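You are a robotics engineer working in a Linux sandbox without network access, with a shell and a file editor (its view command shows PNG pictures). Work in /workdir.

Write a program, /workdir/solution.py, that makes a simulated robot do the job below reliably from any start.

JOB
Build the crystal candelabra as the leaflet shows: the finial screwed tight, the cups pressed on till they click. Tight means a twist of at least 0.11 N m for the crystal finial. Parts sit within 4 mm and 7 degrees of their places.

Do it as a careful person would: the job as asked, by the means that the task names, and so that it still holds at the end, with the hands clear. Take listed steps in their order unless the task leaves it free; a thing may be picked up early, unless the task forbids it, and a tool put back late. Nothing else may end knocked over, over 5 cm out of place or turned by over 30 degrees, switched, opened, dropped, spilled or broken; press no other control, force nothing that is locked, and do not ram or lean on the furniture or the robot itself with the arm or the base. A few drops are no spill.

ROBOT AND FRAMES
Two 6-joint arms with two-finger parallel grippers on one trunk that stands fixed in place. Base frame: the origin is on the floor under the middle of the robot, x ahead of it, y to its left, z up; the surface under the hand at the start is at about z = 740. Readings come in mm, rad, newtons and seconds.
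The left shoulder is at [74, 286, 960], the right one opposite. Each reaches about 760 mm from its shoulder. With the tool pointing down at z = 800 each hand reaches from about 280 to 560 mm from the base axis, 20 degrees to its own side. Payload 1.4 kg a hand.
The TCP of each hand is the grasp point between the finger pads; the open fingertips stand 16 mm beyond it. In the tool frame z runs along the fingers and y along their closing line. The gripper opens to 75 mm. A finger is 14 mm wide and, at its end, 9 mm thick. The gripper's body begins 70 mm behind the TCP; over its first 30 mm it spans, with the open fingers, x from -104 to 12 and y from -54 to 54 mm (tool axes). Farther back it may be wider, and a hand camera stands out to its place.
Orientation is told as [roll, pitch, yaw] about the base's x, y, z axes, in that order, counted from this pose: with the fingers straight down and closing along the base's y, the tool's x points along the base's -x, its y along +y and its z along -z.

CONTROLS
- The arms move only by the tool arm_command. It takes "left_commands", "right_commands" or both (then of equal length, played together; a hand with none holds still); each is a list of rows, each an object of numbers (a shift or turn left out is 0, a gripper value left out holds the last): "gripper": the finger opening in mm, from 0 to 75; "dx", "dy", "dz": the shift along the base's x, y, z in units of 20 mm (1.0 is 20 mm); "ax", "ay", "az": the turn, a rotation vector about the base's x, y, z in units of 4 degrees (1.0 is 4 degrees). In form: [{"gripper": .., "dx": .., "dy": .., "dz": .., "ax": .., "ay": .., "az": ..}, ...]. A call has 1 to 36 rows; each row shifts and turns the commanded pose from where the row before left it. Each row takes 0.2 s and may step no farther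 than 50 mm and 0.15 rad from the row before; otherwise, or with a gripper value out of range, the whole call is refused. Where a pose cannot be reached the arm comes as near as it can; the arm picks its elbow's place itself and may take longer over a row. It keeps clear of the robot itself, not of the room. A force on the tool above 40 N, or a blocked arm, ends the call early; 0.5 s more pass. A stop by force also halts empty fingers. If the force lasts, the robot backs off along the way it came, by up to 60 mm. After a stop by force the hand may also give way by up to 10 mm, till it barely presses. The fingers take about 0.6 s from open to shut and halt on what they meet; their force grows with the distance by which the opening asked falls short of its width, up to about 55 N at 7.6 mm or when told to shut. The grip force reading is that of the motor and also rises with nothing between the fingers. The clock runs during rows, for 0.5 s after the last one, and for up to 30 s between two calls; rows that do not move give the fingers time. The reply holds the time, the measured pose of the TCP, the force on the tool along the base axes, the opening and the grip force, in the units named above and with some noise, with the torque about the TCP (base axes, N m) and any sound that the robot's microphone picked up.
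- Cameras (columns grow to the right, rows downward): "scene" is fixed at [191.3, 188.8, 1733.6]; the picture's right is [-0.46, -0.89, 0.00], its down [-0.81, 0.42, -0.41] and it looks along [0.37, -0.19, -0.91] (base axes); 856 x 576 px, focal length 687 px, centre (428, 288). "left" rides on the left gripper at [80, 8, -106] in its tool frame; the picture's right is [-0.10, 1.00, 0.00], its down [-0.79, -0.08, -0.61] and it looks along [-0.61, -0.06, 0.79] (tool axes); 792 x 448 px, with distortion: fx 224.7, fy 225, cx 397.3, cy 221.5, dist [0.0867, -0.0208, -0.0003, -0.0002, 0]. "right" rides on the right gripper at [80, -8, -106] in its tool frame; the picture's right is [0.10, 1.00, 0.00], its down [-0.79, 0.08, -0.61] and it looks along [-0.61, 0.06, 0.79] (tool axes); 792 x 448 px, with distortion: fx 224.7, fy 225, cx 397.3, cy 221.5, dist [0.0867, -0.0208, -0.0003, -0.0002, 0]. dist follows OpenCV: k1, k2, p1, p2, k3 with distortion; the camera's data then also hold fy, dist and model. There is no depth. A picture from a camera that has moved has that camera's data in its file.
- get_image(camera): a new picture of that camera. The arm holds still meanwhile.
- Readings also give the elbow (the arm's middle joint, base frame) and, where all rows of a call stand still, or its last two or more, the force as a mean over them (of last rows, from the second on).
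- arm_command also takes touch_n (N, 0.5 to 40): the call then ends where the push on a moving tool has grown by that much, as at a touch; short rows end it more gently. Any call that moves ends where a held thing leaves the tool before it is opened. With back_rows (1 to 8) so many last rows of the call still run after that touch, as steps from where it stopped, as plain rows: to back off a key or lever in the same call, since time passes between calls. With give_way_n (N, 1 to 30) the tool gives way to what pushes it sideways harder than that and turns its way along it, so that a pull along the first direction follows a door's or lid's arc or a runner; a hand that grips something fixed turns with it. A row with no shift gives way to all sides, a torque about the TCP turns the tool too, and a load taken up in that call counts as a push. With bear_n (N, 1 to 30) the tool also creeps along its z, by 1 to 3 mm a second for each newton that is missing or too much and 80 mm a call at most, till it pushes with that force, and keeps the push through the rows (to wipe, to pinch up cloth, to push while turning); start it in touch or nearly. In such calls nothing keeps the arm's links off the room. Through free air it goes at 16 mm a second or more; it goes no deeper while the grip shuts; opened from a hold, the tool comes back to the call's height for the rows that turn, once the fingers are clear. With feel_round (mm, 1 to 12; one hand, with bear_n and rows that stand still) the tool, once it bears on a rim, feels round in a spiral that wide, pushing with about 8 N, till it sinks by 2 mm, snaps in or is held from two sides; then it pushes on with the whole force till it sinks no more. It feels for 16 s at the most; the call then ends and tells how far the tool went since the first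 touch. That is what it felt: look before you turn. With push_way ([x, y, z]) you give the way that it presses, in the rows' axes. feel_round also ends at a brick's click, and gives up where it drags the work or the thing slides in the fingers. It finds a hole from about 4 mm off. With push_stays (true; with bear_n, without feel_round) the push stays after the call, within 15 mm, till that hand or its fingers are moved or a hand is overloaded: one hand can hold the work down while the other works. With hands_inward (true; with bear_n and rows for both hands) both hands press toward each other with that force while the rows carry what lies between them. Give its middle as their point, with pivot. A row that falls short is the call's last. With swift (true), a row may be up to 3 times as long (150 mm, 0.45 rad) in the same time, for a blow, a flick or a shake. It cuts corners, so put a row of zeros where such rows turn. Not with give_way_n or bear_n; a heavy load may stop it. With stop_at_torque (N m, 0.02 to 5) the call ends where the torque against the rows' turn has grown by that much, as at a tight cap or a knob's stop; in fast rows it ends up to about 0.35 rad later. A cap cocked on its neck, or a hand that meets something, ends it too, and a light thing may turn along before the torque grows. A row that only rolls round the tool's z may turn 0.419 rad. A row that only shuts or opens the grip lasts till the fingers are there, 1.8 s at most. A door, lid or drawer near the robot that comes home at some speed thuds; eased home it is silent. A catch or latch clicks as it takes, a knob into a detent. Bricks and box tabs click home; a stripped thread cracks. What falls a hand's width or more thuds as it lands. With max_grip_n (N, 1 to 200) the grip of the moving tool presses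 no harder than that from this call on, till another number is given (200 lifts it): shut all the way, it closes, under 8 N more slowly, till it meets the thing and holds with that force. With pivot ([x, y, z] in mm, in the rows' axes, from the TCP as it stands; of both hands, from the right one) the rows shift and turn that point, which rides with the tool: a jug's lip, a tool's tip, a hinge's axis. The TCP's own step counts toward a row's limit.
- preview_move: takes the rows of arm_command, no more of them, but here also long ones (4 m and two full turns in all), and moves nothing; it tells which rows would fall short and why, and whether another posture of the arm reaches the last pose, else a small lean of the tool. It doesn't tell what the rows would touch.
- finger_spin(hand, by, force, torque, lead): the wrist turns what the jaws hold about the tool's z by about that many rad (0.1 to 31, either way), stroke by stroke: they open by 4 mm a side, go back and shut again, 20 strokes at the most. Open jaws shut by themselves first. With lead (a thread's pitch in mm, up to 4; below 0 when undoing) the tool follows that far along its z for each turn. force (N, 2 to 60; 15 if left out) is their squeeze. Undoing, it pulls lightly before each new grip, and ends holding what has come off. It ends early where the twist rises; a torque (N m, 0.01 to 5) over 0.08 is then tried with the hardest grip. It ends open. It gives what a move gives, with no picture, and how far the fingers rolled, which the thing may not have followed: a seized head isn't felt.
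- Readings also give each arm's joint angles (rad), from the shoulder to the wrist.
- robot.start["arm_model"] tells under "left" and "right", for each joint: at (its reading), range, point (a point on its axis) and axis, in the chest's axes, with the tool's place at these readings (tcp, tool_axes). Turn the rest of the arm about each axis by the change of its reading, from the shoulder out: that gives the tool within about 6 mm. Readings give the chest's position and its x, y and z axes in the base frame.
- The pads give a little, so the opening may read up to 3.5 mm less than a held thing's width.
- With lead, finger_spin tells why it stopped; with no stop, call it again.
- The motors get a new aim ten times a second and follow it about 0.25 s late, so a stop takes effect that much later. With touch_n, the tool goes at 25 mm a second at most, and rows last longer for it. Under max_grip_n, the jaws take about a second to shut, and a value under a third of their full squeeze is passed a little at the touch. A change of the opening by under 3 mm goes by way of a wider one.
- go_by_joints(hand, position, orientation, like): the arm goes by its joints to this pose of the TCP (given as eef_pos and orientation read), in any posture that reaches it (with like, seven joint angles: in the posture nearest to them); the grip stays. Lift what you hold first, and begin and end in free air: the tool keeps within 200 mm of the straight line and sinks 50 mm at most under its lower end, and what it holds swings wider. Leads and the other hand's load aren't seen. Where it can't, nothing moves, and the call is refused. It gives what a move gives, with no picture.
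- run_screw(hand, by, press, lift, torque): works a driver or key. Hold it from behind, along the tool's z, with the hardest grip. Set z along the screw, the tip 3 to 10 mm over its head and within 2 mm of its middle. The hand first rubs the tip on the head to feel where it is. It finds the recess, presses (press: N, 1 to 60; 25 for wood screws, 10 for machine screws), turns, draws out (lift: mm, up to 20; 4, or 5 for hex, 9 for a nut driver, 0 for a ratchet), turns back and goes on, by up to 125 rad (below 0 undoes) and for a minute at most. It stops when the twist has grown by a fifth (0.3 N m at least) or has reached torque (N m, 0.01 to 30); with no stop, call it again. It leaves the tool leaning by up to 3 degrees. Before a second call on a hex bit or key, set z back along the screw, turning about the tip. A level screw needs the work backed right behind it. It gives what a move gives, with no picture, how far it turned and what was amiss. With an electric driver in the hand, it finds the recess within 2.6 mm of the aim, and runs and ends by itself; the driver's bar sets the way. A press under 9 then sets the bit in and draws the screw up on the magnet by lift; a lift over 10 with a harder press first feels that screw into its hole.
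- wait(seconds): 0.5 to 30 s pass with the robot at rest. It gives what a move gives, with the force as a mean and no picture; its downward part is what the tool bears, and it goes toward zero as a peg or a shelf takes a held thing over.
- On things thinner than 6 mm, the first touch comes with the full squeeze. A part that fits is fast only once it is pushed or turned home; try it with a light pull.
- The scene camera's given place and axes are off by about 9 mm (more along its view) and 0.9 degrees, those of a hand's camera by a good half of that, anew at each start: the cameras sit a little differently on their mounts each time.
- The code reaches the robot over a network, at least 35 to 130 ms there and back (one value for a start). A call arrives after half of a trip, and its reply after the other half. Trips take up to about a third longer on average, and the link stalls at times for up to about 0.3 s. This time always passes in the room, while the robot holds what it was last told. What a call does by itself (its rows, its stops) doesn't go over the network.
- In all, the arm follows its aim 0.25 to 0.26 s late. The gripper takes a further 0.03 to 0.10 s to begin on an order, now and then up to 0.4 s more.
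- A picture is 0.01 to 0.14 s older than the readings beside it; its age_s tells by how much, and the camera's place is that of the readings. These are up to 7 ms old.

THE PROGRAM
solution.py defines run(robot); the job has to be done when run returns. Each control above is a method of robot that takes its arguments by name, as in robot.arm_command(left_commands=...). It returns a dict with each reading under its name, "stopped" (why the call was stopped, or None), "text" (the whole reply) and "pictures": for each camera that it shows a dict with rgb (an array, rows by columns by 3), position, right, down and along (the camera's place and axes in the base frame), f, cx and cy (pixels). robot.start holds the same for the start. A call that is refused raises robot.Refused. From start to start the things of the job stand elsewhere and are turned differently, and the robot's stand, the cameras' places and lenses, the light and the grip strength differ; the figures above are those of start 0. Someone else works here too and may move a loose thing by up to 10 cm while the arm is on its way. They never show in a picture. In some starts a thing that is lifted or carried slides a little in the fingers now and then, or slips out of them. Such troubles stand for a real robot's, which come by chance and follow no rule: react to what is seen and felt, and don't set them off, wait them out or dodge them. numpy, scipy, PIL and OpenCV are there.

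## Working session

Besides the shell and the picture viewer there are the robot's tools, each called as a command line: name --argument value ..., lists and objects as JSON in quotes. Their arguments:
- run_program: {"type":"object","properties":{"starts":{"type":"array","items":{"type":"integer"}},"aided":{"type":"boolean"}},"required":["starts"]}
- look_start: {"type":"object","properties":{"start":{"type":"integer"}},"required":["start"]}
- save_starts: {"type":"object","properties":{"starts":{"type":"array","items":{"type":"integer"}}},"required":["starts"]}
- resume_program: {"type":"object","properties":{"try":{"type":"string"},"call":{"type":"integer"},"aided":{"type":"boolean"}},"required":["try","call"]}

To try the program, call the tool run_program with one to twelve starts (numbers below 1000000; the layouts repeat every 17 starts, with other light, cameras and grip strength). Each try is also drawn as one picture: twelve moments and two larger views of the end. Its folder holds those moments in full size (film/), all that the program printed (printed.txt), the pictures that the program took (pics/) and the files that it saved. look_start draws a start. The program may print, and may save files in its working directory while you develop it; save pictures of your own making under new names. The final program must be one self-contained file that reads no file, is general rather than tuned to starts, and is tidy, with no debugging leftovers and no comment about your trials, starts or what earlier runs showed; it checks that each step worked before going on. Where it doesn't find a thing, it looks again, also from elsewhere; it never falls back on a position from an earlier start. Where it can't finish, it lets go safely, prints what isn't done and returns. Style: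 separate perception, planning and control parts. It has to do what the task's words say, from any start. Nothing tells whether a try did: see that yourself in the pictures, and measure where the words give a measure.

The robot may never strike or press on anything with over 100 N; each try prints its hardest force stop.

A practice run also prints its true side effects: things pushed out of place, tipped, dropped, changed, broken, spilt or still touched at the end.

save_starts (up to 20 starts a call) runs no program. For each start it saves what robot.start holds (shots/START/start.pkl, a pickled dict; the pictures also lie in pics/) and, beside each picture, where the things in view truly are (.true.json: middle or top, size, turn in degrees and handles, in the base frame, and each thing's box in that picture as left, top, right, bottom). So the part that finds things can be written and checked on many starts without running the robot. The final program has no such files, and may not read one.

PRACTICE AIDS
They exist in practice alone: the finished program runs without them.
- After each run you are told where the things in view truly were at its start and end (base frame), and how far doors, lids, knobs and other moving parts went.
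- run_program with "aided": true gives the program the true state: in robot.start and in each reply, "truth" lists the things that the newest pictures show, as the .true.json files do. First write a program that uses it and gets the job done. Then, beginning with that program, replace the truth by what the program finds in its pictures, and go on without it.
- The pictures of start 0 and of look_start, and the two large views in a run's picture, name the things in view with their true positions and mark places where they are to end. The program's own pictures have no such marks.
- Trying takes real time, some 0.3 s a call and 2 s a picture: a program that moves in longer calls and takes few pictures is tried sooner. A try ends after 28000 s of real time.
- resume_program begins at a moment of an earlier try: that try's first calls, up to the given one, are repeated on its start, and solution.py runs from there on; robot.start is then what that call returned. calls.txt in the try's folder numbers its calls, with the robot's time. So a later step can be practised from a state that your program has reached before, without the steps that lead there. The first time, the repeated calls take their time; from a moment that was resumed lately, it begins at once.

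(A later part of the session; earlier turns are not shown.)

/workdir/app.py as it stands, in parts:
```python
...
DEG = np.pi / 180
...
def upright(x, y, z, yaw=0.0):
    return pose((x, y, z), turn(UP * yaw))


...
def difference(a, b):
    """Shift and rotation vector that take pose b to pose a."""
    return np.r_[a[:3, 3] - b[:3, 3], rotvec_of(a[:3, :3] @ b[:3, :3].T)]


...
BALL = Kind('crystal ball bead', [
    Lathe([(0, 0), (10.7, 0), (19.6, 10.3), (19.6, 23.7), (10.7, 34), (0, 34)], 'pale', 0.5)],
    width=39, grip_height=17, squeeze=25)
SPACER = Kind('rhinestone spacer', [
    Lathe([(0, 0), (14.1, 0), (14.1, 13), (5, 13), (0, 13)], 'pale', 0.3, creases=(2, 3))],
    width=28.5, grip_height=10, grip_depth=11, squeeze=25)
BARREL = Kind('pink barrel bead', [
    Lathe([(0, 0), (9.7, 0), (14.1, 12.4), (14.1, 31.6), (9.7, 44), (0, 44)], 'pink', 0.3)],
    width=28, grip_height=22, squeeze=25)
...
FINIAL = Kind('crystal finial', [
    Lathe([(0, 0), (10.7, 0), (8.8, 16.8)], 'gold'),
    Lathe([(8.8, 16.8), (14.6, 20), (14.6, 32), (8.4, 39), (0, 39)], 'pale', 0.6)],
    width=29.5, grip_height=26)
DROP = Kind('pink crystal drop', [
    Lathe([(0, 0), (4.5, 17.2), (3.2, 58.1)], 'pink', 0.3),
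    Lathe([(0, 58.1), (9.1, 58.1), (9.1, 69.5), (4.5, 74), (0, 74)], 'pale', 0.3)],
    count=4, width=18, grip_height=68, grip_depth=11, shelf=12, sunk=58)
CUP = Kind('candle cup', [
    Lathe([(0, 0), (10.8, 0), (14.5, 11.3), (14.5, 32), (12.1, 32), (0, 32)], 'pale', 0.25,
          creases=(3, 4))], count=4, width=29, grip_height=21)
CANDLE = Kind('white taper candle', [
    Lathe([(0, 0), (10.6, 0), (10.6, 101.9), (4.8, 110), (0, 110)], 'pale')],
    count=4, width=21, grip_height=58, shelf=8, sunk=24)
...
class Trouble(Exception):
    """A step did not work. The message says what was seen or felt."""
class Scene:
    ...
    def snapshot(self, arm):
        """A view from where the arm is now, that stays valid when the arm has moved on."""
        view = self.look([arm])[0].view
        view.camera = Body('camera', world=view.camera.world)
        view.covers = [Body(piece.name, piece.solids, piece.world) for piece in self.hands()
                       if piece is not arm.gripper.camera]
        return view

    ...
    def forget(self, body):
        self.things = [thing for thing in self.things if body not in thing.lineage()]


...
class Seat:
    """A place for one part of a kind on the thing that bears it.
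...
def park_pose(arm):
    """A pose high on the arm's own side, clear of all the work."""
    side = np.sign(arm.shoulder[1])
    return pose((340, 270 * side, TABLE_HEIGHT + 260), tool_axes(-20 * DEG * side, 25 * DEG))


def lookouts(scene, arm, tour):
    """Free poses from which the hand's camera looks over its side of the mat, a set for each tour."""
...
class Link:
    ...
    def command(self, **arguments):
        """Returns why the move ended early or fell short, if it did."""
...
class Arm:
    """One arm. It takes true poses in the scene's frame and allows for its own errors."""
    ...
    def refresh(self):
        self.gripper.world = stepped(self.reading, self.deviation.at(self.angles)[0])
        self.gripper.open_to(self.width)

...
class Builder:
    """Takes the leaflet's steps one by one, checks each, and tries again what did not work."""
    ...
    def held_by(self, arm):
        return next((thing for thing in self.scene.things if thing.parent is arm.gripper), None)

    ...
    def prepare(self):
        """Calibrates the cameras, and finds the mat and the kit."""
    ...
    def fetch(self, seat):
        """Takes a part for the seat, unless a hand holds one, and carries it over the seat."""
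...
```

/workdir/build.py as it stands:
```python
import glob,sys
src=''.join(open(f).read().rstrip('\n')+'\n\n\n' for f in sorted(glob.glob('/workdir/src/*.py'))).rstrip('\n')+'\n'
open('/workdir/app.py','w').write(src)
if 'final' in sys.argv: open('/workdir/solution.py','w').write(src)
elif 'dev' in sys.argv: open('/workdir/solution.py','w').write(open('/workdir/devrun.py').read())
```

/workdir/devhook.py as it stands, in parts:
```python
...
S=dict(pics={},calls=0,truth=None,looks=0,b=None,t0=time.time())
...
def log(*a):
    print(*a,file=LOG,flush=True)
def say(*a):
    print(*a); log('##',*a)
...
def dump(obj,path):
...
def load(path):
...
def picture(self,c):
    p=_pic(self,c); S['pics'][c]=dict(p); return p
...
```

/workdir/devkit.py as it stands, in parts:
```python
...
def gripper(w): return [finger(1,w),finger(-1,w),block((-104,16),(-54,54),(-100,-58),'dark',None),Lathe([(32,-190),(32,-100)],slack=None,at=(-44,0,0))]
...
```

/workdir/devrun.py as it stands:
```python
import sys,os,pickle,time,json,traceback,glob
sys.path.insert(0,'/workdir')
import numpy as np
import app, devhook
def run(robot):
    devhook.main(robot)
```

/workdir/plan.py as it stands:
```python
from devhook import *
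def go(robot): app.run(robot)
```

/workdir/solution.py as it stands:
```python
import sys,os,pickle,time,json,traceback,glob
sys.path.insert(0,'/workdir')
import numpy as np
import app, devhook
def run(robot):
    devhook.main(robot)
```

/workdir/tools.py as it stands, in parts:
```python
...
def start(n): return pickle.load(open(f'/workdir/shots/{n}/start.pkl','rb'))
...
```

```bash
cd /workdir && ls runs/026_start1 && cat runs/026_start1/printed.txt | cut -c1-200 | head -60 && tail -60 runs/026_start1/dev.log | cut -c1-260; cat tools.py | head -60; cat t10.py
```

```text
calls.txt
dev.log
film
film.png
looks
pics
printed.txt
replies.pkl
solution.py
state_127_crown.pkl
state_148_finial.pkl
state_240_finial.pkl
state_266_drop.pkl
state_298_drop.pkl
state_329_drop.pkl
state_360_drop.pkl
state_363_trouble.pkl
state_372_trouble.pkl
state_373_trouble.pkl
state_374_trouble.pkl
state_375_trouble.pkl
state_376_trouble.pkl
state_379_end.pkl
state_37_bead.pkl
state_67_spacer.pkl
state_8_stock.pkl
state_96_bead.pkl
checkpoint stock call 8 t 9.6 real 31
bead l tilt45 c37 t72 r96 in6
spacer l tilt45 c67 t116 r147 in7
bead l tilt45 c96 t157 r198 in5
crown l tilt35 c127 t198 r245 in9
finial r tilt40 c148 t232 r282 in6
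finial r tilt40 c240 t477 r733 in6
drop r tilt40 c266 t516 r786 in4
drop r tilt35 c298 t564 r848 in11
drop r tilt35 c329 t611 r909 in7
drop r tilt35 c360 t656 r970 in8
Trying again: the candle cup is not seen where it was.
checkpoint trouble call 363 t 664.8 real 981
Trying again: no hand can take the candle cup to its place.
checkpoint trouble call 372 t 679.2 real 1005
Trying again: no hand can take the candle cup to its place.
checkpoint trouble call 373 t 688.1 real 1011
Trying again: no hand can take the candle cup to its place.
checkpoint trouble call 374 t 691.4 real 1015
Trying again: no hand can take the candle cup to its place.
checkpoint trouble call 375 t 694.8 real 1020
Trying again: no hand can take the candle cup to its place.
checkpoint trouble call 376 t 698.3 real 1024
Giving up: no hand can take the candle cup to its place.
checkpoint end call 379 t 708.5 real 1032
     crown 0.68/216 0.77/378 moved[-0.1 -0.   0.  -0.1 -0.  -0.1] +-[0.2 0.2 0.2 0.1 0.1 0.1] at[499.2   4.  870.5] lean0.1 err[ 0.1 -0.4 -0.1] true[497.0, -1.0, 894.0] tilt0 yaw-91.0
## enter
347 t642.4 r n2 d[ 0.2 -2.8 -4.1 -0.3  0.5 -0.3] at[451.4 -44.4 987. ] lag[-0.9 -0.6  1.4  0.1  0.1  0.7] F[2.6, 0.8, 0.8] T[-0.03, 0.03, -0.02] w16.8 g34.3   
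348 t643.4 r n2 d[ 2.5  0.1  1.6  0.2 -0.3 -0.1] at[452.6 -43.5 987.6] lag[-2.1  0.1  0.4  0.1  0.3  0.9] F[-0.4, -0.2, 0.4] T[-0.03, 0.03, 0.0] w16.8 g34.4   
349 t644.4 r n2 d[-0.4 -1.1 -1.3 -0.1  0.2 -0.1] at[453.2 -44.  986.3] lag[-1.1  0.8  0.4  0.2  0.1  1. ] F[0.0, 0.0, 0.1] T[0.0, 0.02, 0.01] w16.8 g33.9   
350 t645.4 r n2 d[-0.8 -1.   2.3  0.1 -0.2 -0.1] at[452.6 -44.3 985.7] lag[-0.9  1.5 -2.5 -0.   0.4  1. ] F[0.0, 0.9, 0.8] T[0.01, -0.02, 0.02] w16.8 g34.3   
351 t646.4 r n2 d[ 2.   0.8 -2.7 -0.1  0.2 -0. ] at[453.2 -44.8 985.4] lag[-2.3  0.2 -0.1  0.   0.2  1. ] F[-1.7, -1.5, -0.5] T[0.01, -0.01, -0.01] w16.8 g34.6   
352 t647.4 r n2 d[-0.3  2.2 -2.  -0.1  0.2  0.2] at[453.5 -42.9 985. ] lag[-1.7 -0.1  1.5  0.3 -0.1  1. ] F[2.9, 1.3, 1.5] T[-0.03, 0.02, 0.02] w16.8 g34.5   
353 t648.5 r n2 d[-3.   0.1 -5.1 -0.4  0.7  0.2] at[452.  -43.4 981.4] lag[-0.2 -0.7  3.   0.4 -0.2  0.7] F[0.4, 0.2, 0.2] T[-0.01, 0.01, -0.01] w16.8 g34.4   
354 t649.5 r n2 d[ 1.9  1.9 -0.6  0.  -0.   0.1] at[452.6 -42.1 978.1] lag[-1.4 -1.3  0.3  0.1  0.2  0.8] F[-0.3, -1.1, 0.0] T[0.01, 0.0, 0.0] w16.8 g35.0   
## entered [-0.1  0.1 -5.8]
355 t651.3 r n6 d[ -3.2  -2.4 -22.4   1.3  -2.2   0.9] at[450.2 -43.4 951.7] lag[-0.7 -0.2 -3.7 -0.4  0.9  0.4] F[0.3, 1.4, -0.3] T[-0.05, 0.02, -0.03] w16.8 g34.9   
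356 t653.3 r n7 d[  0.7  -2.  -32.2  -0.4   0.8   0.3] at[450.2 -43.5 926.4] lag[-1.3  1.7  3.2  0.1 -0.1  0.6] F[0.0, -0.7, 0.5] T[-0.02, 0.02, -0.01] w16.8 g35.0   
357 t654.3 r n1 d[0. 0. 0. 0. 0. 0.] at[450.  -43.7 925.2] lag[-1.5  1.5  2.   0.  -0.2  0.8] F[0.5, -0.3, 1.1] T[-0.01, -0.03, -0.04] w30.6 g0.1   
358 t656.3 r n6 d[-21.3 -21.3  38.6  -0.1   0.3   0.9] at[428.  -64.7 958.6] lag[-2.3  1.8 -3.2 -0.2  0.4  0.9] F[3.0, 2.2, 1.6] T[-0.04, 0.0, 0.0] w30.6 g0.1   
  LOOK 55 cpu1.8 l q0.67/857 d[ 0.2 -0.   0.1 -0.1 -0.1 -0. ] r q0.71/763 d[ 0.5  0.5 -0.5 -0.   0.   0.1]
     foot 0.52/57 0.59/69 moved[-0.1  0.4  0.  -0.   0.  -0. ] +-[0.2 0.2 0.  0.1 0.1 0. ] at[499.2   3.8 746.3] lean0.1 [([497.0, -2.0, 838.0], -92.0, 0)]
     pink crystal drop 0.74/22 0.74/57 moved[-0.9  1.6  0.2 -0.2  0.1 -0. ] +-[0.4 0.4 0.3 0.4 0.3 0. ] at[453.6 -36.9 843.6] lean0.3 err[ 0.6 -0.7 -0.7] true[451.0, -42.0, 883.0] tilt0 yaw-41.0
     crown 0.68/211 0.75/289 moved[ 0.1 -0.1 -0.1  0.1 -0.  -0. ] +-[0.2 0.2 0.2 0.1 0.1 0.1] at[499.3   4.4 870.3] lean0.1 err[ 0.2 -0.5 -0.2] true[497.0, -1.0, 894.0] tilt0 yaw-91.0
## drop r tilt35 c360 t656 r970 in8
361 t662.7 r n10 d[  23.7  -87.4 -135.7    3.1   -3.7    8.2] at[ 454.3 -152.2  829.2] lag[ 0.3  1.7  3.1  0.2 -0.5  0.9] F[-3.6, 0.0, 0.8] T[-0.01, 0.05, 0.07] w48.4 g0.0   
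362 t664.8 l n6 d[139.7  57.6   0.   -1.4   2.2  -8.8] at[483.6 118.3 970.8] lag[-4.5  2.3 -0.1  0.1 -0.1  0.6] F[-2.4, 0.0, -0.6] T[-0.02, -0.04, 0.01] w74.9 g0.0   
## pick candle cup [ 457.4 -147.2  746.3] [40.  57.4 19.2]
follow candle cup [ 458.6 -141.1  746.3] False [ 458.6 -141.1  746.3]
  LOOK 56 cpu1.4 r q0.49/887 d[ 0.9 -1.9 -1.6  0.1 -0.7  0.5]
     LOW candle@608,-144:0.22/33 cup@459,-141:0.10/111
     candle cup 0.11/111 moved[1.1 6.1 0.  0.  0.  0. ] +-[0.4 0.5 0.  0.  0.  0. ] at[ 458.6 -141.1  746.3] lean0.0 err[ 1.4 57.9  0. ] true[455.0, -205.0, 764.0] tilt0 yaw180.0
## Trying again: the candle cup is not seen where it was.
## checkpoint trouble call 363 t 664.8 real 981
364 t667.2 r n1 d[0. 0. 0. 0. 0. 0.] at[ 454.2 -153.1  828.7] lag[ 0.2  0.8  2.6  0.2 -0.5  0.9] F[0.8, 0.5, -0.1] T[-0.01, 0.0, -0.01] w48.4 g0.0   
365 t669.7 l n9 d[-104.3  113.9  -12.3   11.1   14.7   49.1] at[384.5 229.3 956.4] lag[ 0.7 -0.5 -2.2 -0.3  0.1 -0.5] F[1.6, -0.5, 0.1] T[-0.01, -0.01, -0.01] w19.8 g0.0   
  LOOK 57 cpu0.9 l q0.68/717 d[ 1.4  2.3 -2.8 -0.6  0.2 -0.2]
367 t672.4 l n5 d[ -15.2 -118.9   -0.2    1.    -0.4  -10.4] at[366.5 115.  957.3] lag[-2.1  4.  -1.1 -0.2 -0.1  0.3] F[-0.8, 1.9, -1.1] T[-0.07, -0.04, -0.05] w19.8 g0.0   
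  LOOK 58 cpu0.9 l q0.68/599 d[ 0.1  1.8 -0.4 -0.1 -0.1 -0.1]
     LOW foot@499,4:0.41/49 candle@614,-254:0.25/21
369 t676.4 r n10 d[-68.4 -85.4 142.2 -10.3  20.9 -57. ] at[ 383.  -237.6  965.7] lag[-2.6  1.7 -2.7  0.5  0.5  1.3] F[2.9, 1.6, 0.9] T[0.01, 0.04, 0.02] w20.5 g0.1   
  LOOK 59 cpu0.8 r q0.68/940 d[-2.5  0.3  1.6  0.2 -0.1 -0.2]
     LOW foot@499,4:0.41/52 candle@611,-199:0.22/18
371 t679.2 r n6 d[-19.  123.8  -6.5  -0.4   1.   10.5] at[ 365.7 -115.9  961.1] lag[-0.9 -0.4 -0.7  0.4  0.2  0.8] F[-1.7, -1.3, -1.1] T[0.03, 0.01, 0.01] w20.5 g0.2   
  LOOK 60 cpu0.8 r q0.65/881 d[-0.4  1.7  0.1 -0.3  0.  -0.2]
     LOW candle@614,-254:0.11/30 candle@617,-308:0.19/28 candle@611,-199:0.22/29
## Trying again: no hand can take the candle cup to its place.
## checkpoint trouble call 372 t 679.2 real 1005
373 t688.1 r n1 d[0. 0. 0. 0. 0. 0.] at[ 365.8 -115.6  961.4] lag[-0.8 -0.1 -0.4  0.5  0.1  0.9] F[0.5, -0.8, -0.2] T[-0.03, 0.01, 0.02] w41.5 g0.1   
## Trying again: no hand can take the candle cup to its place.
## checkpoint trouble call 373 t 688.1 real 1011
374 t691.4 r n1 d[0. 0. 0. 0. 0. 0.] at[ 365.9 -115.5  961.4] lag[-0.7  0.  -0.4  0.5  0.1  0.9] F[-0.4, -0.9, -0.5] T[0.0, -0.02, -0.01] w41.5 g0.1   
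## Trying again: no hand can take the candle cup to its place.
## checkpoint trouble call 374 t 691.4 real 1015
375 t694.8 r n1 d[0. 0. 0. 0. 0. 0.] at[ 365.9 -115.4  961.4] lag[-0.7  0.1 -0.4  0.5  0.1  0.9] F[-0.6, -0.8, 0.0] T[0.01, -0.04, 0.01] w41.5 g0.1   
## Trying again: no hand can take the candle cup to its place.
## checkpoint trouble call 375 t 694.8 real 1020
376 t698.3 r n1 d[0. 0. 0. 0. 0. 0.] at[ 366.  -115.4  961.5] lag[-0.6  0.1 -0.3  0.5  0.1  0.9] F[-0.3, 0.7, -0.3] T[0.01, 0.03, -0.01] w41.5 g0.1   
## Trying again: no hand can take the candle cup to its place.
## checkpoint trouble call 376 t 698.3 real 1024
377 t701.8 r n1 d[0. 0. 0. 0. 0. 0.] at[ 366.  -115.1  961.4] lag[-0.6  0.4 -0.4  0.5  0.1  0.9] F[-0.4, -0.1, -0.3] T[-0.01, -0.01, 0.05] w41.5 g0.0   
## Giving up: no hand can take the candle cup to its place.
378 t706.5 l n7 d[-28.8 154.8  42.8  -5.2  -6.4  -9.8] at[ 339.9  267.4 1001.7] lag[ 0.1  1.7  0.5  0.3 -0.5  0.5] F[-1.4, -0.3, -1.3] T[0.01, 0.01, 0.03] w19.8 g0.1   
379 t708.5 r n7 d[ -28.8 -159.3   45.4    2.3   -7.3   10.7] at[ 339.5 -273.2 1008.4] lag[ 1.7  1.7  1.2 -0.   0.1  0.8] F[0.8, 1.6, 1.4] T[0.01, 0.02, -0.04] w41.5 g0.0   
## checkpoint end call 379 t 708.5 real 1032
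import pickle, json, numpy as np, cv2, glob
from PIL import Image
def start(n): return pickle.load(open(f'/workdir/shots/{n}/start.pkl','rb'))
def truth(n):
    out=[]
    for c in ('scene','left','right'):
        for t in json.load(open(f'/workdir/shots/{n}/pics/000_{c}.true.json'))['things']:
            if not any(o['name']==t['name'] and np.allclose(o['centre'],t['centre']) for o in out): out.append(t)
    return out
def save(name,img): Image.fromarray(np.ascontiguousarray(img).astype(np.uint8)).save(f'/workdir/tmp/{name}.png')
def up(img,k): return cv2.resize(img,None,fx=k,fy=k,interpolation=cv2.INTER_CUBIC)
def grid(imgs,cols):
    h=max(i.shape[0] for i in imgs); w=max(i.shape[1] for i in imgs)
    rows=(len(imgs)+cols-1)//cols
    g=np.zeros((rows*h,cols*w,3),np.uint8)
    for k,i in enumerate(imgs):
        if i.ndim==2: i=np.dstack([i]*3)
        g[k//cols*h:k//cols*h+i.shape[0],k%cols*w:k%cols*w+i.shape[1]]=i
    return g
def log(run): return pickle.load(open(glob.glob(f'/workdir/runs/{run:03d}_*/log.pkl')[0],'rb'))
def pics(run): return [(c,p,d) for d in log(run) if 'pictures' in d for c,p in d['pictures'].items()]
def flip(im): return np.ascontiguousarray(im[::-1,::-1])
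from scipy.spatial.transform import Rotation as Rot
np.set_printoptions(precision=2,suppress=True,linewidth=170)
def camR(p):
    R=np.array([p['right'],p['down'],p['along']]).T
    u,_,v=np.linalg.svd(R); return u@v
def proj(p,X,R=None,C=None):
    R=camR(p) if R is None else R; C=np.array(p['position']) if C is None else C
    Y=(np.asarray(X,float)-C)@R; x=Y[...,0]/Y[...,2]; y=Y[...,1]/Y[...,2]
    if 'dist' in p:
        k1,k2,p1,p2,k3=p['dist']; r2=x*x+y*y; d=1+k1*r2+k2*r2*r2
        x,y=x*d+2*p1*x*y+p2*(r2+2*x*x),y*d+p1*(r2+2*y*y)+2*p2*x*y
    return np.stack([p['f']*x+p['cx'],p.get('fy',p['f'])*y+p['cy']],-1)
def circ(c,r,n=40):
    a=np.linspace(0,2*np.pi,n,endpoint=False); return np.array(c)+np.c_[r*np.cos(a),r*np.sin(a),0*a]
def crop(im,x0,y0,x1,y1,k,ticks=10,fl=False):
    c=cv2.resize(im[y0:y1,x0:x1],None,fx=k,fy=k,interpolation=cv2.INTER_CUBIC)
    if fl: c=flip(c)
    H,W=c.shape[:2]
    if ticks:
      for x in range((x0//ticks+1)*ticks,x1,ticks):
        u=int((x-x0+.5)*k); u=W-u if fl else u; cv2.line(c,(u,0),(u,6),(0,255,0)); cv2.putText(c,str(x),(u-12,18),0,.35,(0,255,0))
      for y in range((y0//ticks+1)*ticks,y1,ticks):
        v=int((y-y0+.5)*k); v=H-v if fl else v; cv2.line(c,(0,v),(6,v),(0,255,0)); cv2.putText(c,str(y),(8,v+4),0,.35,(0,255,0))
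    return c
def rays(p,uv,R=None):
    R=camR(p) if R is None else R
    K=np.array([[p['f'],0,p['cx']],[0,p.get('fy',p['f']),p['cy']],[0,0,1]])
    xy=cv2.undistortPointsIter(np.asarray(uv,float).reshape(-1,1,2),K,np.array(p.get('dist',np.zeros(5))),None,None,(3,50,1e-9)).reshape(-1,2)
    return np.c_[xy,np.ones(len(xy))]@R.T
def back(p,uv,z,R=None,C=None):
    C=np.array(p['position']) if C is None else C
    d=rays(p,uv,R); return C+d*((z-C[2])/d[:,2])[:,None]
from devhook import *
b=load('runs/019_start0/state_246_drop.pkl'); arm=b.arms[1]
seat=max([s for s in b.seats if s.kind is DROP and s.part is None],key=lambda s:np.linalg.norm(s.point()[:2]))
part=min([t for t in b.scene.of_kind(DROP) if t.parent is None],key=lambda t:np.linalg.norm(t.position[:2]))
st=choose_stance(b.scene,part,seat); goal=pick_poses(part,st.pick_yaw,st.tilt)[0]
sp=Space(b.scene,arm,38); way=[arm.gripper.world]+sp.route(goal)
for w in way: print(w[:3,3])
print(np.array([sp.clearance(h) for a,c in zip(way,way[1:]) for h in [a]+between(a,c,10)]))
```

View /workdir/runs/026_start1/film.png

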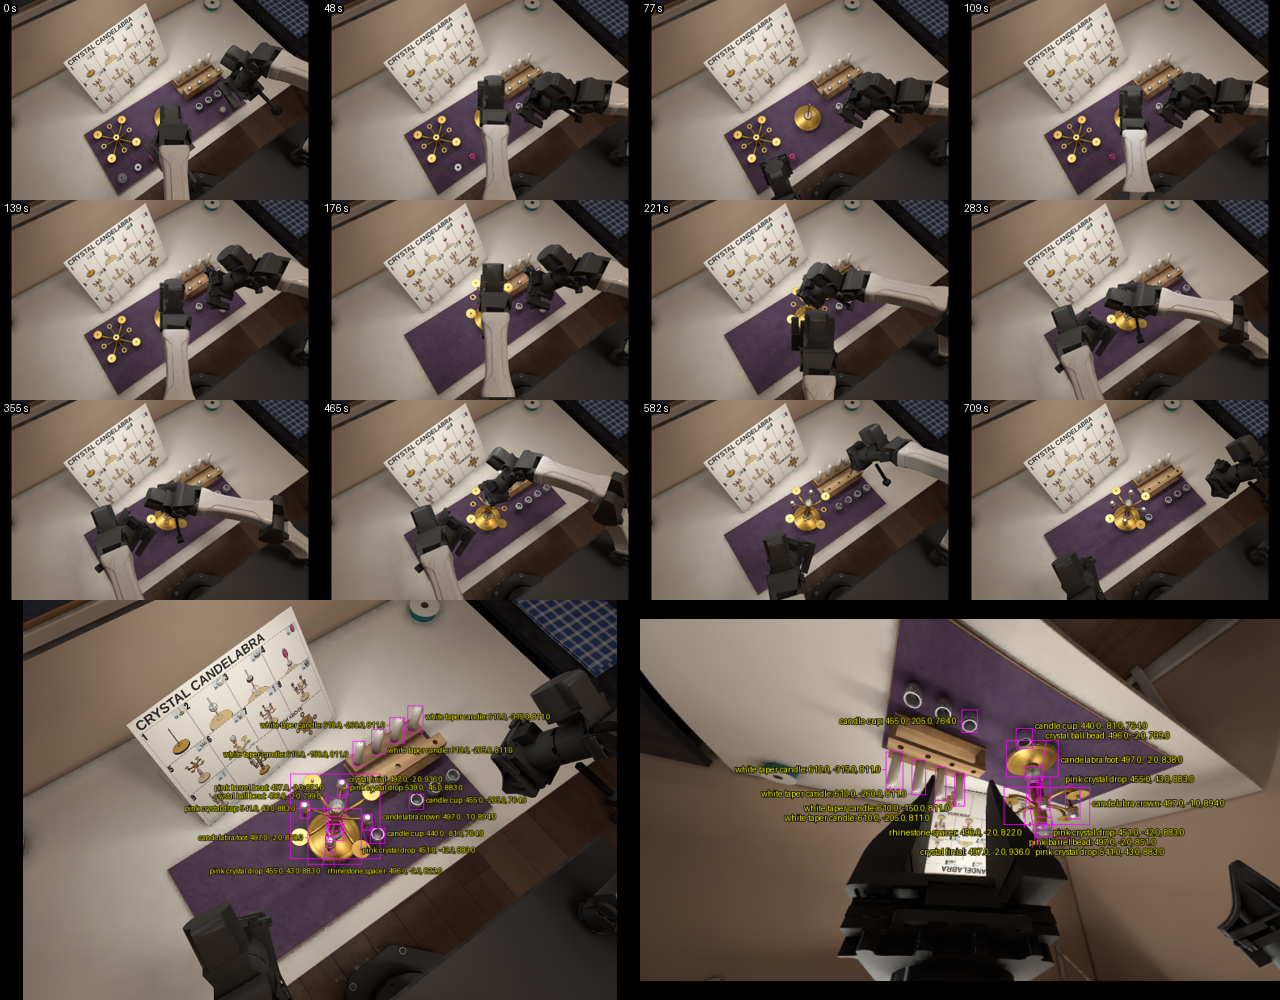

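```bash
cd /workdir && ls runs && grep -l "left the tool" runs/*/dev.log runs/*/printed.txt runs/*/calls.txt 2>/dev/null; grep -h -B6 -A3 "left the tool" runs/011*/dev.log | cut -c1-330 | head -40; export OMP_NUM_THREADS=1 OPENBLAS_NUM_THREADS=1; python3 -c "
from devhook import *
b=load('runs/026_start1/state_372_trouble.pkl')
for a in b.arms: print(np.degrees(a.chain.low),np.degrees(a.chain.high),a.chain.points,a.gripper.camera.local[:3,3])
for t in b.scene.things: print(t.name,t.position)
"; cat runs/026_start1/pics/*.true.json 2>/dev/null | head -30; cat shots/0/pics/000_scene.true.json | python3 -c "
import json,sys
d=json.load(sys.stdin); print([k for k in d]); 
for t in d['things']: print(t)" | cut -c1-250
```

```text
002_start14
003_start14
005_start0
006_start0
006_start2
006_start3
006_start5
007_start0
008_start0
009_start0
010_start0
011_start0
012_start0
013_start0
014_start0
015_start0
016_start0
017_start0
018_start0
019_start0
020_start0
021_start0
022_start0
023_start0
024_start0
025_start0
026_start1
runs/011_start0/dev.log
runs/011_start0/printed.txt
15 t20.4 l n1 d[-2.1 -0.2  0.   0.   0.   0. ] at[387.5 296.8 773.6] lag[ 1.4 -0.3 -0.1 -0.   0.1  0.1] F[0.7, 0.3, 1.2] T[-0.01, 0.02, -0.01] w58.2 g0.0   
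16 t21.3 l n1 d[-1.1  0.4  0.   0.   0.   0. ] at[385.1 296.8 772.3] lag[ 0.1 -0.7 -1.4 -0.1  0.3  0. ] F[-0.3, 0.8, -0.6] T[0.01, 0.01, -0.01] w58.2 g0.1   
17 t22.1 l n1 d[1.3 0.4 1.9 0.  0.  0. ] at[385.4 298.2 773.8] lag[-1.   0.3 -1.8 -0.2  0.5  0. ] F[-1.2, 0.3, -0.5] T[0.04, -0.03, 0.02] w58.2 g0.1   
18 t23.0 l n1 d[ 1.1 -0.9  0.   0.   0.   0. ] at[386.9 297.1 774.4] lag[-0.6  0.1 -1.2 -0.1  0.3 -0. ] F[0.6, 0.5, 1.0] T[0.0, 0.03, -0.01] w58.2 g0.1   
19 t24.7 l n1 d[0. 0. 0. 0. 0. 0.] at[387.6 297.7 774.7] lag[ 0.1  0.7 -0.9 -0.2  0.2  0.1] F[0.7, 0.5, 0.8] T[0.02, 0.01, 0.01] w37.9 g35.2 {'max_grip_n': 40.0}  
20 t26.8 l n5 d[ 2.2  0.9 26.9 -0.2 -0.1 -0. ] at[386.5 298.1 798.1] lag[-3.2  0.2 -4.4 -0.1  0.8  0.2] F[0.0, -0.1, -0.3] T[0.0, -0.02, 0.01] w37.8 g28.7   
21 t29.5 l n18 d[ 102.1 -307.3  166.7   -0.6    0.6  -21.7] at[415.5 154.4 894.6] lag[-76.3 163.8 -74.6   0.2  -0.7  10.2] F[-1.3, 0.1, -1.2] T[0.01, 0.06, -0.01] w0.0 g23.8  stopped in row 10 (left hand): the held thing left the tool; the commanded pose is now the measured one ['stopped in row 10 (left hand): the held thing lef
## Traceback (most recent call last):
  File "/workdir/devhook.py", line 96, in main
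    try: g['go'](Spy(robot))
--
    ~~~~~~~~~^^^^^^^^^^^^^^^^^^^^^^^^^^^
  File "/workdir/devhook.py", line 17, in play
    S['aim'][self.side]=aims[-1]; return _play(self,aims,*a,**k)
                                         ~~~~~^^^^^^^^^^^^^^^^^^
  File "/workdir/app.py", line 1386, in play
    raise Trouble(f'the {self.side} hand stopped: {stopped}')
app.Trouble: the left hand stopped: stopped in row 10 (left hand): the held thing left the tool; the commanded pose is now the measured one

## checkpoint end call 21 t 29.5 real 18
[-148.  -88.    2.  -88.    2. -118.] [173. 118. 175.  88. 178. 118.] [[  60.1  299.9  919. ]
 [  76.9  289.1  959.9]
 [ 148.4  243.2 1209.9]
 [ 360.7  107.2 1210.5]
 [ 392.9   86.5 1135.9]
 [ 359.3  108.4 1101.2]] [  75.5    5.2 -109.3]
[-148.  -88.    2.  -88.    2. -118.] [173. 118. 175.  88. 178. 118.] [[  59.9 -300.1  919. ]
 [  79.2 -294.7  959.9]
 [ 133.5 -279.8 1217.8]
 [ 376.6 -212.7 1211.4]
 [ 414.8 -202.1 1137.5]
 [ 376.8 -212.5 1102.1]] [  79.4   -8.3 -104.3]
foot [499.2   3.8 746.3]
rack [ 536.7 -230.2  746.3]
crown [499.3   4.4 870.3]
pink crystal drop [453.6 -36.9 843.6]
pink crystal drop [540.6 -39.9 844.2]
pink crystal drop [456.8  49.1 843.4]
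pink crystal drop [544.1  47.5 842.1]
white taper candle [ 614.1 -253.7  754.3]
white taper candle [ 617.3 -308.3  754.3]
white taper candle [ 610.9 -198.9  754.3]
white taper candle [ 608.  -144.5  754.3]
crystal ball bead [498.8   3.7 779.8]
rhinestone spacer [498.9   3.8 814.1]
candle cup [ 457.1 -257.4  746.3]
crystal finial [499.    4.  914.3]
candle cup [ 456.9 -312.7  746.3]
candle cup [ 457.1 -202.2  746.3]
pink barrel bead [499.3   3.7 827.5]
candle cup [442.9 -75.8 746.3]
['time_s', 'things']
{'name': 'candelabra foot', 'centre': [495.0, -5.0, 838.0], 'size': [120.0, 120.0, 180.0], 'yaw': -90.0, 'tilt': 0, 'foot_top_z': [748.0, 928.0], 'box': [411, 294, 476, 382]}
{'name': 'crystal ball bead', 'centre': [390.0, 295.0, 765.0], 'size': [40.0, 40.0, 34.0], 'yaw': -90.0, 'tilt': 0, 'foot_top_z': [748.0, 782.0], 'box': [278, 483, 309, 515]}
{'name': 'rhinestone spacer', 'centre': [390.0, 220.0, 754.0], 'size': [30.0, 30.0, 13.0], 'yaw': -90.0, 'tilt': 0, 'foot_top_z': [748.0, 761.0], 'box': [333, 463, 356, 487]}
{'name': 'pink barrel bead', 'centre': [390.0, 150.0, 770.0], 'size': [29.0, 29.0, 44.0], 'yaw': -90.0, 'tilt': 0, 'foot_top_z': [748.0, 792.0], 'box': [378, 437, 400, 461]}
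{'name': 'candelabra crown', 'centre': [540.0, 230.0, 770.0], 'size': [206.0, 206.0, 45.0], 'yaw': -45.0, 'tilt': 0, 'foot_top_z': [747.0, 792.0], 'box': [229, 319, 362, 450]}
{'name': 'pink crystal drop', 'centre': [535.0, -150.0, 797.0], 'size': [18.0, 18.0, 74.0], 'yaw': -90.0, 'tilt': 0, 'foot_top_z': [760.0, 834.0], 'box': [519, 255, 533, 269]}
{'name': 'white taper candle', 'centre': [610.0, -150.0, 811.0], 'size': [21.0, 21.0, 110.0], 'yaw': -90.0, 'tilt': 0, 'foot_top_z': [756.0, 866.0], 'box': [492, 206, 510, 244]}
{'name': 'pink crystal drop', 'centre': [535.0, -205.0, 797.0], 'size': [18.0, 18.0, 74.0], 'yaw': -90.0, 'tilt': 0, 'foot_top_z': [760.0, 834.0], 'box': [551, 240, 564, 267]}
{'name': 'white taper candle', 'centre': [610.0, -205.0, 811.0], 'size': [21.0, 21.0, 110.0], 'yaw': -90.0, 'tilt': 0, 'foot_top_z': [756.0, 866.0], 'box': [521, 192, 542, 230]}
{'name': 'pink crystal drop', 'centre': [535.0, -260.0, 797.0], 'size': [18.0, 18.0, 74.0], 'yaw': -90.0, 'tilt': 0, 'foot_top_z': [760.0, 834.0], 'box': [580, 226, 595, 253]}
{'name': 'white taper candle', 'centre': [610.0, -260.0, 811.0], 'size': [21.0, 21.0, 110.0], 'yaw': -90.0, 'tilt': 0, 'foot_top_z': [756.0, 866.0], 'box': [551, 178, 573, 216]}
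{'name': 'pink crystal drop', 'centre': [535.0, -315.0, 797.0], 'size': [18.0, 18.0, 74.0], 'yaw': -90.0, 'tilt': 0, 'foot_top_z': [760.0, 834.0], 'box': [609, 211, 626, 239]}
{'name': 'white taper candle', 'centre': [610.0, -315.0, 811.0], 'size': [21.0, 21.0, 110.0], 'yaw': -90.0, 'tilt': 0, 'foot_top_z': [756.0, 866.0], 'box': [579, 164, 604, 203]}
{'name': 'crystal finial', 'centre': [383.0, -230.0, 767.0], 'size': [31.0, 31.0, 39.0], 'yaw': 180.0, 'tilt': 0, 'foot_top_z': [748.0, 787.0], 'box': [609, 325, 631, 349]}
{'name': 'candle cup', 'centre': [455.0, -150.0, 764.0], 'size': [29.0, 29.0, 32.0], 'yaw': 180.0, 'tilt': 0, 'foot_top_z': [748.0, 780.0], 'box': [548, 309, 559, 325]}
{'name': 'candle cup', 'centre': [455.0, -205.0, 764.0], 'size': [29.0, 29.0, 32.0], 'yaw': 180.0, 'tilt': 0, 'foot_top_z': [748.0, 780.0], 'box': [569, 294, 590, 317]}
```

View /workdir/runs/026_start1/looks/056.jpg

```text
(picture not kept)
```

```bash
cd /workdir && cat >> devhook.py <<'EOF'

# ---- deliberate drops for practice
def let_fall(arm,aims,share,*a,**k):
    n=max(1,int(round(share*len(aims)))); b=S['b']; part=b.held_by(arm)
    steps=[difference(q,p)/np.repeat([20,4*DEG],3) for p,q in zip([arm.aim]+aims,aims)][:n+2]
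    rows=[dict(zip(('dx','dy','dz','ax','ay','az'),map(float,s))) for s in steps]
    rows[min(n,len(rows)-1)]['gripper']=float(part.kind.width+9)
    b.link.command(**{arm.side+'_commands':rows}); b.link.command(**{arm.side+'_commands':[{'gripper':0.0}]})
    arm.aim=aims[len(rows)-1]; arm.refresh(); say('LET FALL',part.name,arm.gripper.position)
    b.link.readings=dict(b.link.readings,text=b.link.readings['text']+'\nthe held thing left the tool')
    raise Trouble('the held thing left the tool (practice)')
def arm_falls(when):
    """when: dict kind -> list of shares (or None) for successive carries"""
    inner=Arm.play; _travel=Builder.travel
    def travel(self,arm,*a,**k):
        p=self.held_by(arm); S['fall']=when[p.kind].pop(0) if p and when.get(p.kind) else None
        S['faller']=arm
        try: return _travel(self,arm,*a,**k)
        finally: S['fall']=None
    def play(self,aims,*a,**k):
        if S.get('fall') is not None and self is S['faller']: return let_fall(self,aims,S['fall'])
        return inner(self,aims,*a,**k)
    Builder.travel=travel; Arm.play=play
def all_truth():
    return S.setdefault('all',{})
EOF
cat > plan.py <<'EOF'
from devhook import *
def go(robot):
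    rng=np.random.default_rng(int(abs(robot.start['left_eef_pos'][0])*10))
    b=Builder(robot); b.prepare(); sc=b.scene
    kinds=[BALL,SPACER,BARREL,FINIAL,DROP,DROP,CUP,CUP,CANDLE,CANDLE]
    when={}
    for k in kinds: when.setdefault(k,[]).append(rng.uniform(0.05,0.75))
    arm_falls(when)
    for k in kinds:
        seat=Seat(k,b.foot,upright(-40*(k.count>1),-40*(k.count>1),175),10,(40,35,45,30))
        try: b.fetch(seat)
        except Trouble as t: log('##',t)
        arm=b.stance.arm; p=b.held_by(arm)
        if p: sc.forget(p)
        elif 0: pass
    views=[]; truths=[]
    for tour in range(2):
        for arm in b.arms:
            for hand in lookouts(sc,arm,tour):
                b.travel(arm,hand,20); views.append(sc.snapshot(arm)); truths.append(S['truth'])
    for arm in b.arms: b.travel(arm,park_pose(arm))
    pic=b.link.picture('scene'); truths.append(S['truth'])
    for v in views: v.rgb=v.rgb.astype(np.uint8); v.colours=None
    dump((b,views,truths,pic,robot.start['pictures']['scene']),'fallen.pkl')
EOF
python3 build.py dev
```

```text
(no output)
```

run_program --starts '[2,3]' --aided true

```text
start 2: the program ran to its end; ended at 271 s after 140 calls; force stops 0; side effects: none; picture: runs/027_start2/film.png
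truly, at the start (base frame, mm): candelabra foot middle [490.0, -17.0, 838.0], turned -89.0 degrees; crystal ball bead middle [382.0, 282.0, 765.0], turned -89.0 degrees; rhinestone spacer middle [383.0, 207.0, 754.0], turned -89.0 degrees; pink barrel bead middle [384.0, 137.0, 770.0], turned -89.0 degrees; candelabra crown middle [533.0, 218.0, 770.0], turned -44.0 degrees; pink crystal drop middle [531.0, -162.0, 797.0], turned -89.0 degrees; white taper candle middle [606.0, -161.0, 811.0], turned -89.0 degrees; pink crystal drop middle [532.0, -217.0, 797.0], turned -89.0 degrees; white taper candle middle [607.0, -216.0, 811.0], turned -89.0 degrees; pink crystal drop middle [532.0, -272.0, 797.0], turned -89.0 degrees; white taper candle middle [607.0, -271.0, 811.0], turned -89.0 degrees; pink crystal drop middle [533.0, -327.0, 797.0], turned -89.0 degrees; white taper candle middle [608.0, -326.0, 811.0], turned -89.0 degrees; crystal finial middle [380.0, -243.0, 767.0], turned -179.0 degrees; candle cup middle [451.0, -163.0, 764.0], turned -179.0 degrees; candle cup middle [452.0, -218.0, 764.0], turned -179.0 degrees
truly, at the end (base frame, mm): candelabra foot middle [490.0, -17.0, 838.0], turned -89.0 degrees; crystal ball bead middle [379.0, 284.0, 765.0], turned -89.0 degrees; rhinestone spacer middle [385.0, 207.0, 754.0], turned -89.0 degrees; pink barrel bead middle [383.0, 138.0, 770.0], turned -90.0 degrees; candelabra crown middle [533.0, 218.0, 770.0], turned -44.0 degrees; pink crystal drop middle [532.0, -160.0, 797.0], turned -77.0 degrees; white taper candle middle [482.0, -111.0, 803.0], turned -51.0 degrees; pink crystal drop middle [440.0, -81.0, 755.0], turned -120.0 degrees; white taper candle middle [500.0, -169.0, 803.0], turned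 -64.0 degrees; pink crystal drop middle [533.0, -271.0, 797.0], turned -90.0 degrees; white taper candle middle [608.0, -271.0, 811.0], turned -90.0 degrees; pink crystal drop middle [533.0, -326.0, 797.0], turned -90.0 degrees; white taper candle middle [608.0, -326.0, 811.0], turned -90.0 degrees; crystal finial middle [448.0, -127.0, 762.0], turned 124.0 degrees; candle cup middle [457.0, -165.0, 763.0], turned -162.0 degrees; candle cup middle [452.0, -218.0, 764.0], turned -179.0 degrees
checkpoint stock call 8 t 11.1 real 44
LET FALL crystal ball bead [386.7 291.7 978.8]
LET FALL rhinestone spacer [387.5 215.7 886.8]
LET FALL pink barrel bead [388.7 146.1 866.5]
LET FALL crystal finial [ 451.  -101.1  982.7]
LET FALL pink crystal drop [ 510.7 -133.2  955.1]
LET FALL pink crystal drop [ 454.8  -73.6 1018.6]
LET FALL candle cup [452.4 -94.9 912.3]
LET FALL white taper candle [ 473.8  -91.2 1008.6]
LET FALL white taper candle [ 491.3 -139.6 1016.2]
checkpoint end call 140 t 271.2 real 307

start 3: the program ran to its end; ended at 277 s after 149 calls; force stops 0; side effects: none; picture: runs/027_start3/film.png
truly, at the start (base frame, mm): candelabra foot middle [495.0, -5.0, 838.0], turned -90.0 degrees; crystal ball bead middle [390.0, 295.0, 765.0], turned -90.0 degrees; rhinestone spacer middle [390.0, 220.0, 754.0], turned -90.0 degrees; pink barrel bead middle [390.0, 150.0, 770.0], turned -90.0 degrees; candelabra crown middle [540.0, 230.0, 770.0], turned -45.0 degrees; pink crystal drop middle [535.0, -150.0, 797.0], turned -90.0 degrees; white taper candle middle [610.0, -150.0, 811.0], turned -90.0 degrees; pink crystal drop middle [535.0, -205.0, 797.0], turned -90.0 degrees; white taper candle middle [610.0, -205.0, 811.0], turned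 -90.0 degrees; pink crystal drop middle [535.0, -260.0, 797.0], turned -90.0 degrees; white taper candle middle [610.0, -260.0, 811.0], turned -90.0 degrees; pink crystal drop middle [535.0, -315.0, 797.0], turned -90.0 degrees; white taper candle middle [610.0, -315.0, 811.0], turned -90.0 degrees; crystal finial middle [383.0, -230.0, 767.0], turned 180.0 degrees; candle cup middle [455.0, -150.0, 764.0], turned 180.0 degrees; candle cup middle [455.0, -205.0, 764.0], turned 180.0 degrees
truly, at the end (base frame, mm): candelabra foot middle [495.0, -5.0, 838.0], turned -90.0 degrees; crystal ball bead middle [387.0, 292.0, 765.0], turned -90.0 degrees; rhinestone spacer middle [387.0, 220.0, 754.0], turned -90.0 degrees; pink barrel bead middle [447.0, 61.0, 770.0], turned -96.0 degrees; candelabra crown middle [540.0, 230.0, 770.0], turned -45.0 degrees; pink crystal drop middle [533.0, -151.0, 797.0], turned -87.0 degrees; white taper candle middle [420.0, -141.0, 759.0], turned -151.0 degrees; pink crystal drop middle [474.0, -79.0, 755.0], turned -145.0 degrees; white taper candle middle [502.0, -149.0, 803.0], turned -57.0 degrees; pink crystal drop middle [535.0, -260.0, 797.0], turned -90.0 degrees; white taper candle middle [610.0, -260.0, 811.0], turned -90.0 degrees; pink crystal drop middle [535.0, -315.0, 797.0], turned -90.0 degrees; white taper candle middle [610.0, -315.0, 811.0], turned -90.0 degrees; crystal finial middle [408.0, -168.0, 767.0], turned -171.0 degrees; candle cup middle [454.0, -95.0, 764.0], turned 160.0 degrees; candle cup middle [475.0, -124.0, 762.0], turned 6.0 degrees
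checkpoint stock call 8 t 10.6 real 43
LET FALL crystal ball bead [398.9 247.3 975.3]
LET FALL rhinestone spacer [388.1 200.4 975.1]
LET FALL pink barrel bead [460.   35.6 977. ]
LET FALL crystal finial [ 437.3 -118.8  985.3]
LET FALL pink crystal drop [ 512.1 -122.   949.8]
LET FALL pink crystal drop [ 504.1 -150.9  956.6]
LET FALL candle cup [452.5 -67.5 939.9]
LET FALL candle cup [453.1 -80.3 946.7]
LET FALL white taper candle [ 511.4 -126.6 1016.7]
LET FALL white taper candle [ 498.7 -127.8 1015.7]
checkpoint end call 149 t 277.3 real 300
```

View /workdir/runs/027_start3/film.png

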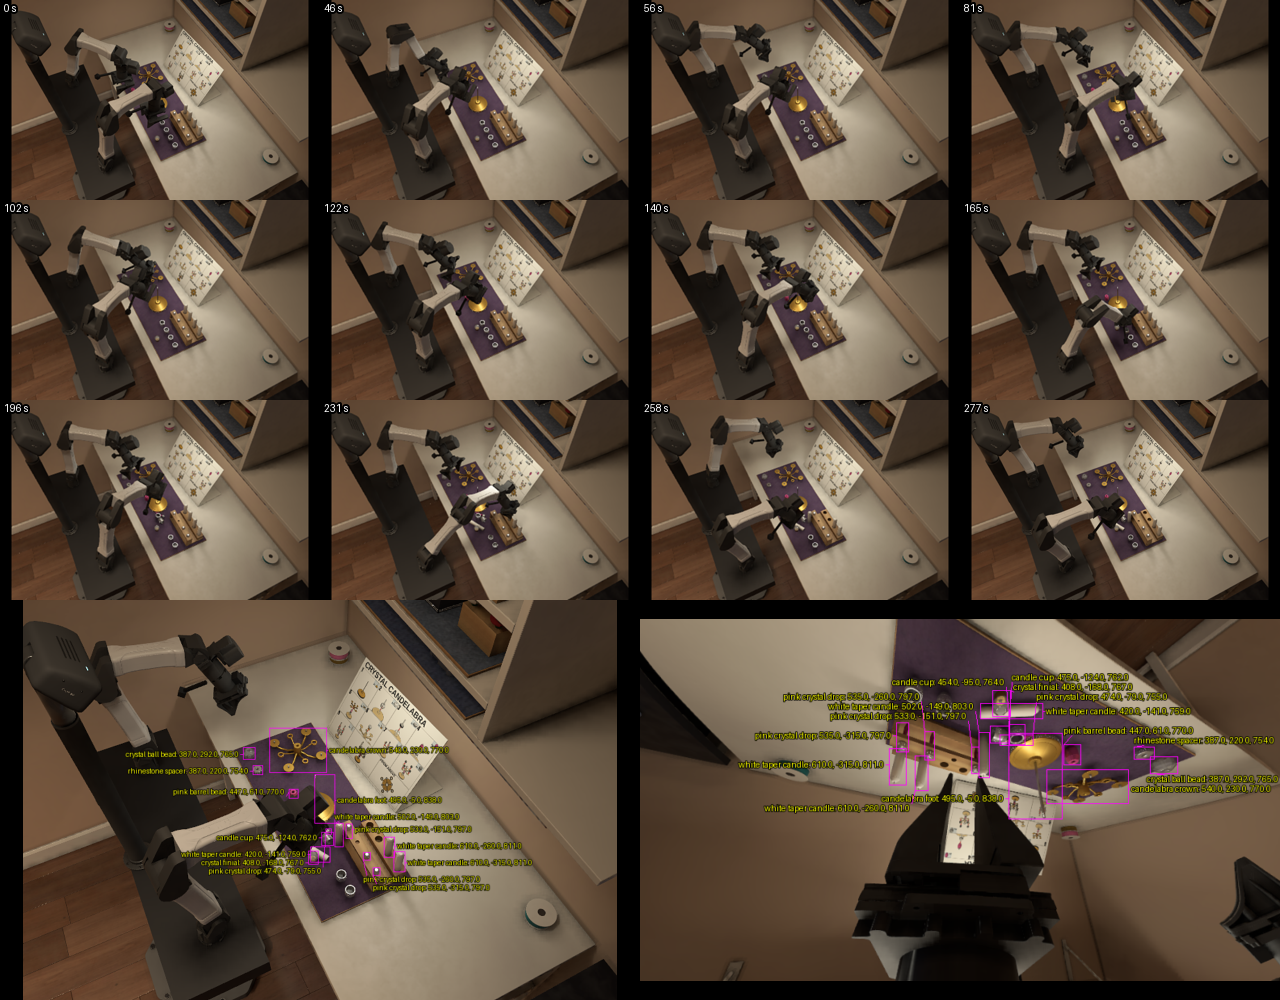

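```bash
cd /workdir && grep -h -B3 -A1 "LET FALL" runs/027_start3/dev.log | cut -c1-300 | head -24; grep -h "^##" runs/027_start2/dev.log | cut -c1-200 | sed -n 14,34p
```

```text
     crystal ball bead 0.80/94 0.75/6 moved[-0.3 -0.   1.   0.   0.1 -0. ] +-[0.6 0.3 0.2 0.7 0.7 0. ] at[381.4 292.8 772.1] lean0.8 err[-6.9 -3.2  0.2] true[389.0, 295.0, 791.0] tilt1 yaw-90.0
19 t56.1 l n12 d[ 13.  -47.7 181.3  -0.    0.4  -3.3] at[404.6 248.3 986.8] lag[ 14.6 -46.6 183.6  -0.1   0.5  -3.1] F[-3.4, -0.3, -1.0] T[-0.02, -0.02, 0.02] w47.6 g0.1   ['heard: thud']
20 t59.0 l n1 d[0 0 0 0 0 0] at[404.9 246.3 986.7] lag[ 14.9 -48.6 183.5  -0.2   0.5  -3.3] F[-1.2, 0.5, -1.1] T[-0.01, -0.02, 0.0] w0.0 g0.0   
## LET FALL crystal ball bead [398.9 247.3 975.3]
## the held thing left the tool (practice)
--
     rhinestone spacer 0.81/87 0.80/14 moved[ 0.4 -0.2  1.1  0.   0.2 -0. ] +-[0.5 0.5 0.3 0.5 0.5 0. ] at[385.4 217.9 771.7] lean0.7 err[-4.2 -2.6 -0.6] true[390.0, 220.0, 781.0] tilt1 yaw-90.0
30 t80.6 l n11 d[  9.1 -23.5 182.1  -0.2   0.2   0.4] at[391.7 199.5 985.9] lag[  5.7 -21.9 183.9  -0.2   0.2   0.5] F[1.3, 0.5, 0.8] T[0.03, 0.02, -0.07] w37.6 g0.0   ['heard: thud']
31 t83.0 l n1 d[0 0 0 0 0 0] at[392.7 198.8 985.7] lag[  6.7 -22.6 183.7  -0.3   0.2   0.4] F[-0.9, 1.1, -0.9] T[0.02, -0.01, 0.01] w0.0 g46.0   
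## LET FALL rhinestone spacer [388.1 200.4 975.1]
## the held thing left the tool (practice)
--
     pink barrel bead 0.73/68 0.00/8 moved[ 3.1 -1.8 -1.6  1.1  0.5  0. ] +-[0.5 0.4 0.2 0.6 0.7 0. ] at[388.6 147.3 768.6] lean1.6 err[-0.4 -5.8 -2.2] true[389.0, 151.0, 795.0] tilt0 yaw-90.0
42 t102.4 l n16 d[  73.8 -114.9  180.1   -0.8   -0.1   -7.4] at[458.7  27.4 989.9] lag[  70.5 -116.1  180.4   -0.9   -0.3   -7.2] F[-3.2, 2.3, -2.3] T[-0.03, -0.03, 0.06] w36.9 g0.0   ['heard: thud']
43 t104.6 l n1 d[0 0 0 0 0 0] at[459.7  27.1 990.3] lag[  71.5 -116.4  180.8   -0.8   -0.2   -7.4] F[-1.2, 0.6, -0.1] T[-0.01, -0.01, -0.03] w0.0 g41.7   
## LET FALL pink barrel bead [460.   35.6 977. ]
## the held thing left the tool (practice)
--
     crystal finial 0.78/6 0.76/74 moved[ 0.6  0.7  1.9  0.7  0.1 -0. ] +-[0.5 0.2 0.3 0.6 0.7 0. ] at[ 387.4 -232.   772.9] lean0.9 err[ 4.5 -2.3  0.5] true[383.0, -231.0, 794.0] tilt1 yaw179.0
53 t122.1 r n15 d[ 51.4 114.1 180.2  -0.3  -0.1  11.6] at[ 435.5 -113.8  997.8] lag[ 49.1 113.8 184.7  -0.1  -0.2  11.5] F[-1.5, -1.5, -0.5] T[0.01, -0.02, 0.03] w39.0 g0.0   ['heard: thud']
54 t124.1 r n1 d[0 0 0 0 0 0] at[ 435.9 -112.7  997.5] lag[ 49.5 114.9 184.4  -0.1  -0.2  11.5] F[0.2, -0.1, 0.1] T[-0.02, 0.04, 0.02] w0.0 g39.9   
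## LET FALL crystal finial [ 437.3 -118.8  985.3]
## the held thing left the tool (practice)
--
## pick pink crystal drop [ 538.1 -155.8  760.2] [40.  70.9 31.7]
## LET FALL pink crystal drop [ 510.7 -133.2  955.1]
## the held thing left the tool (practice)
## pick pink crystal drop [ 542.3 -211.8  760.2] [40.  69.8 31.6]
## LET FALL pink crystal drop [ 454.8  -73.6 1018.6]
## the held thing left the tool (practice)
## pick candle cup [ 459.4 -156.6  748.2] [40.  67.5 31.9]
## the right hand does not get to its place
## pick candle cup [ 459.5 -154.4  748.2] [40.  67.8 31.9]
## LET FALL candle cup [452.4 -94.9 912.3]
## the held thing left the tool (practice)
## pick white taper candle [ 610.3 -147.9  756.2] [ 40.  -33.2  31.9]
## LET FALL white taper candle [ 473.8  -91.2 1008.6]
## the held thing left the tool (practice)
## pick white taper candle [ 616.7 -202.5  756.2] [ 40.  -38.7  31.8]
## LET FALL white taper candle [ 491.3 -139.6 1016.2]
## the held thing left the tool (practice)
## checkpoint end call 140 t 271.2 real 307
```

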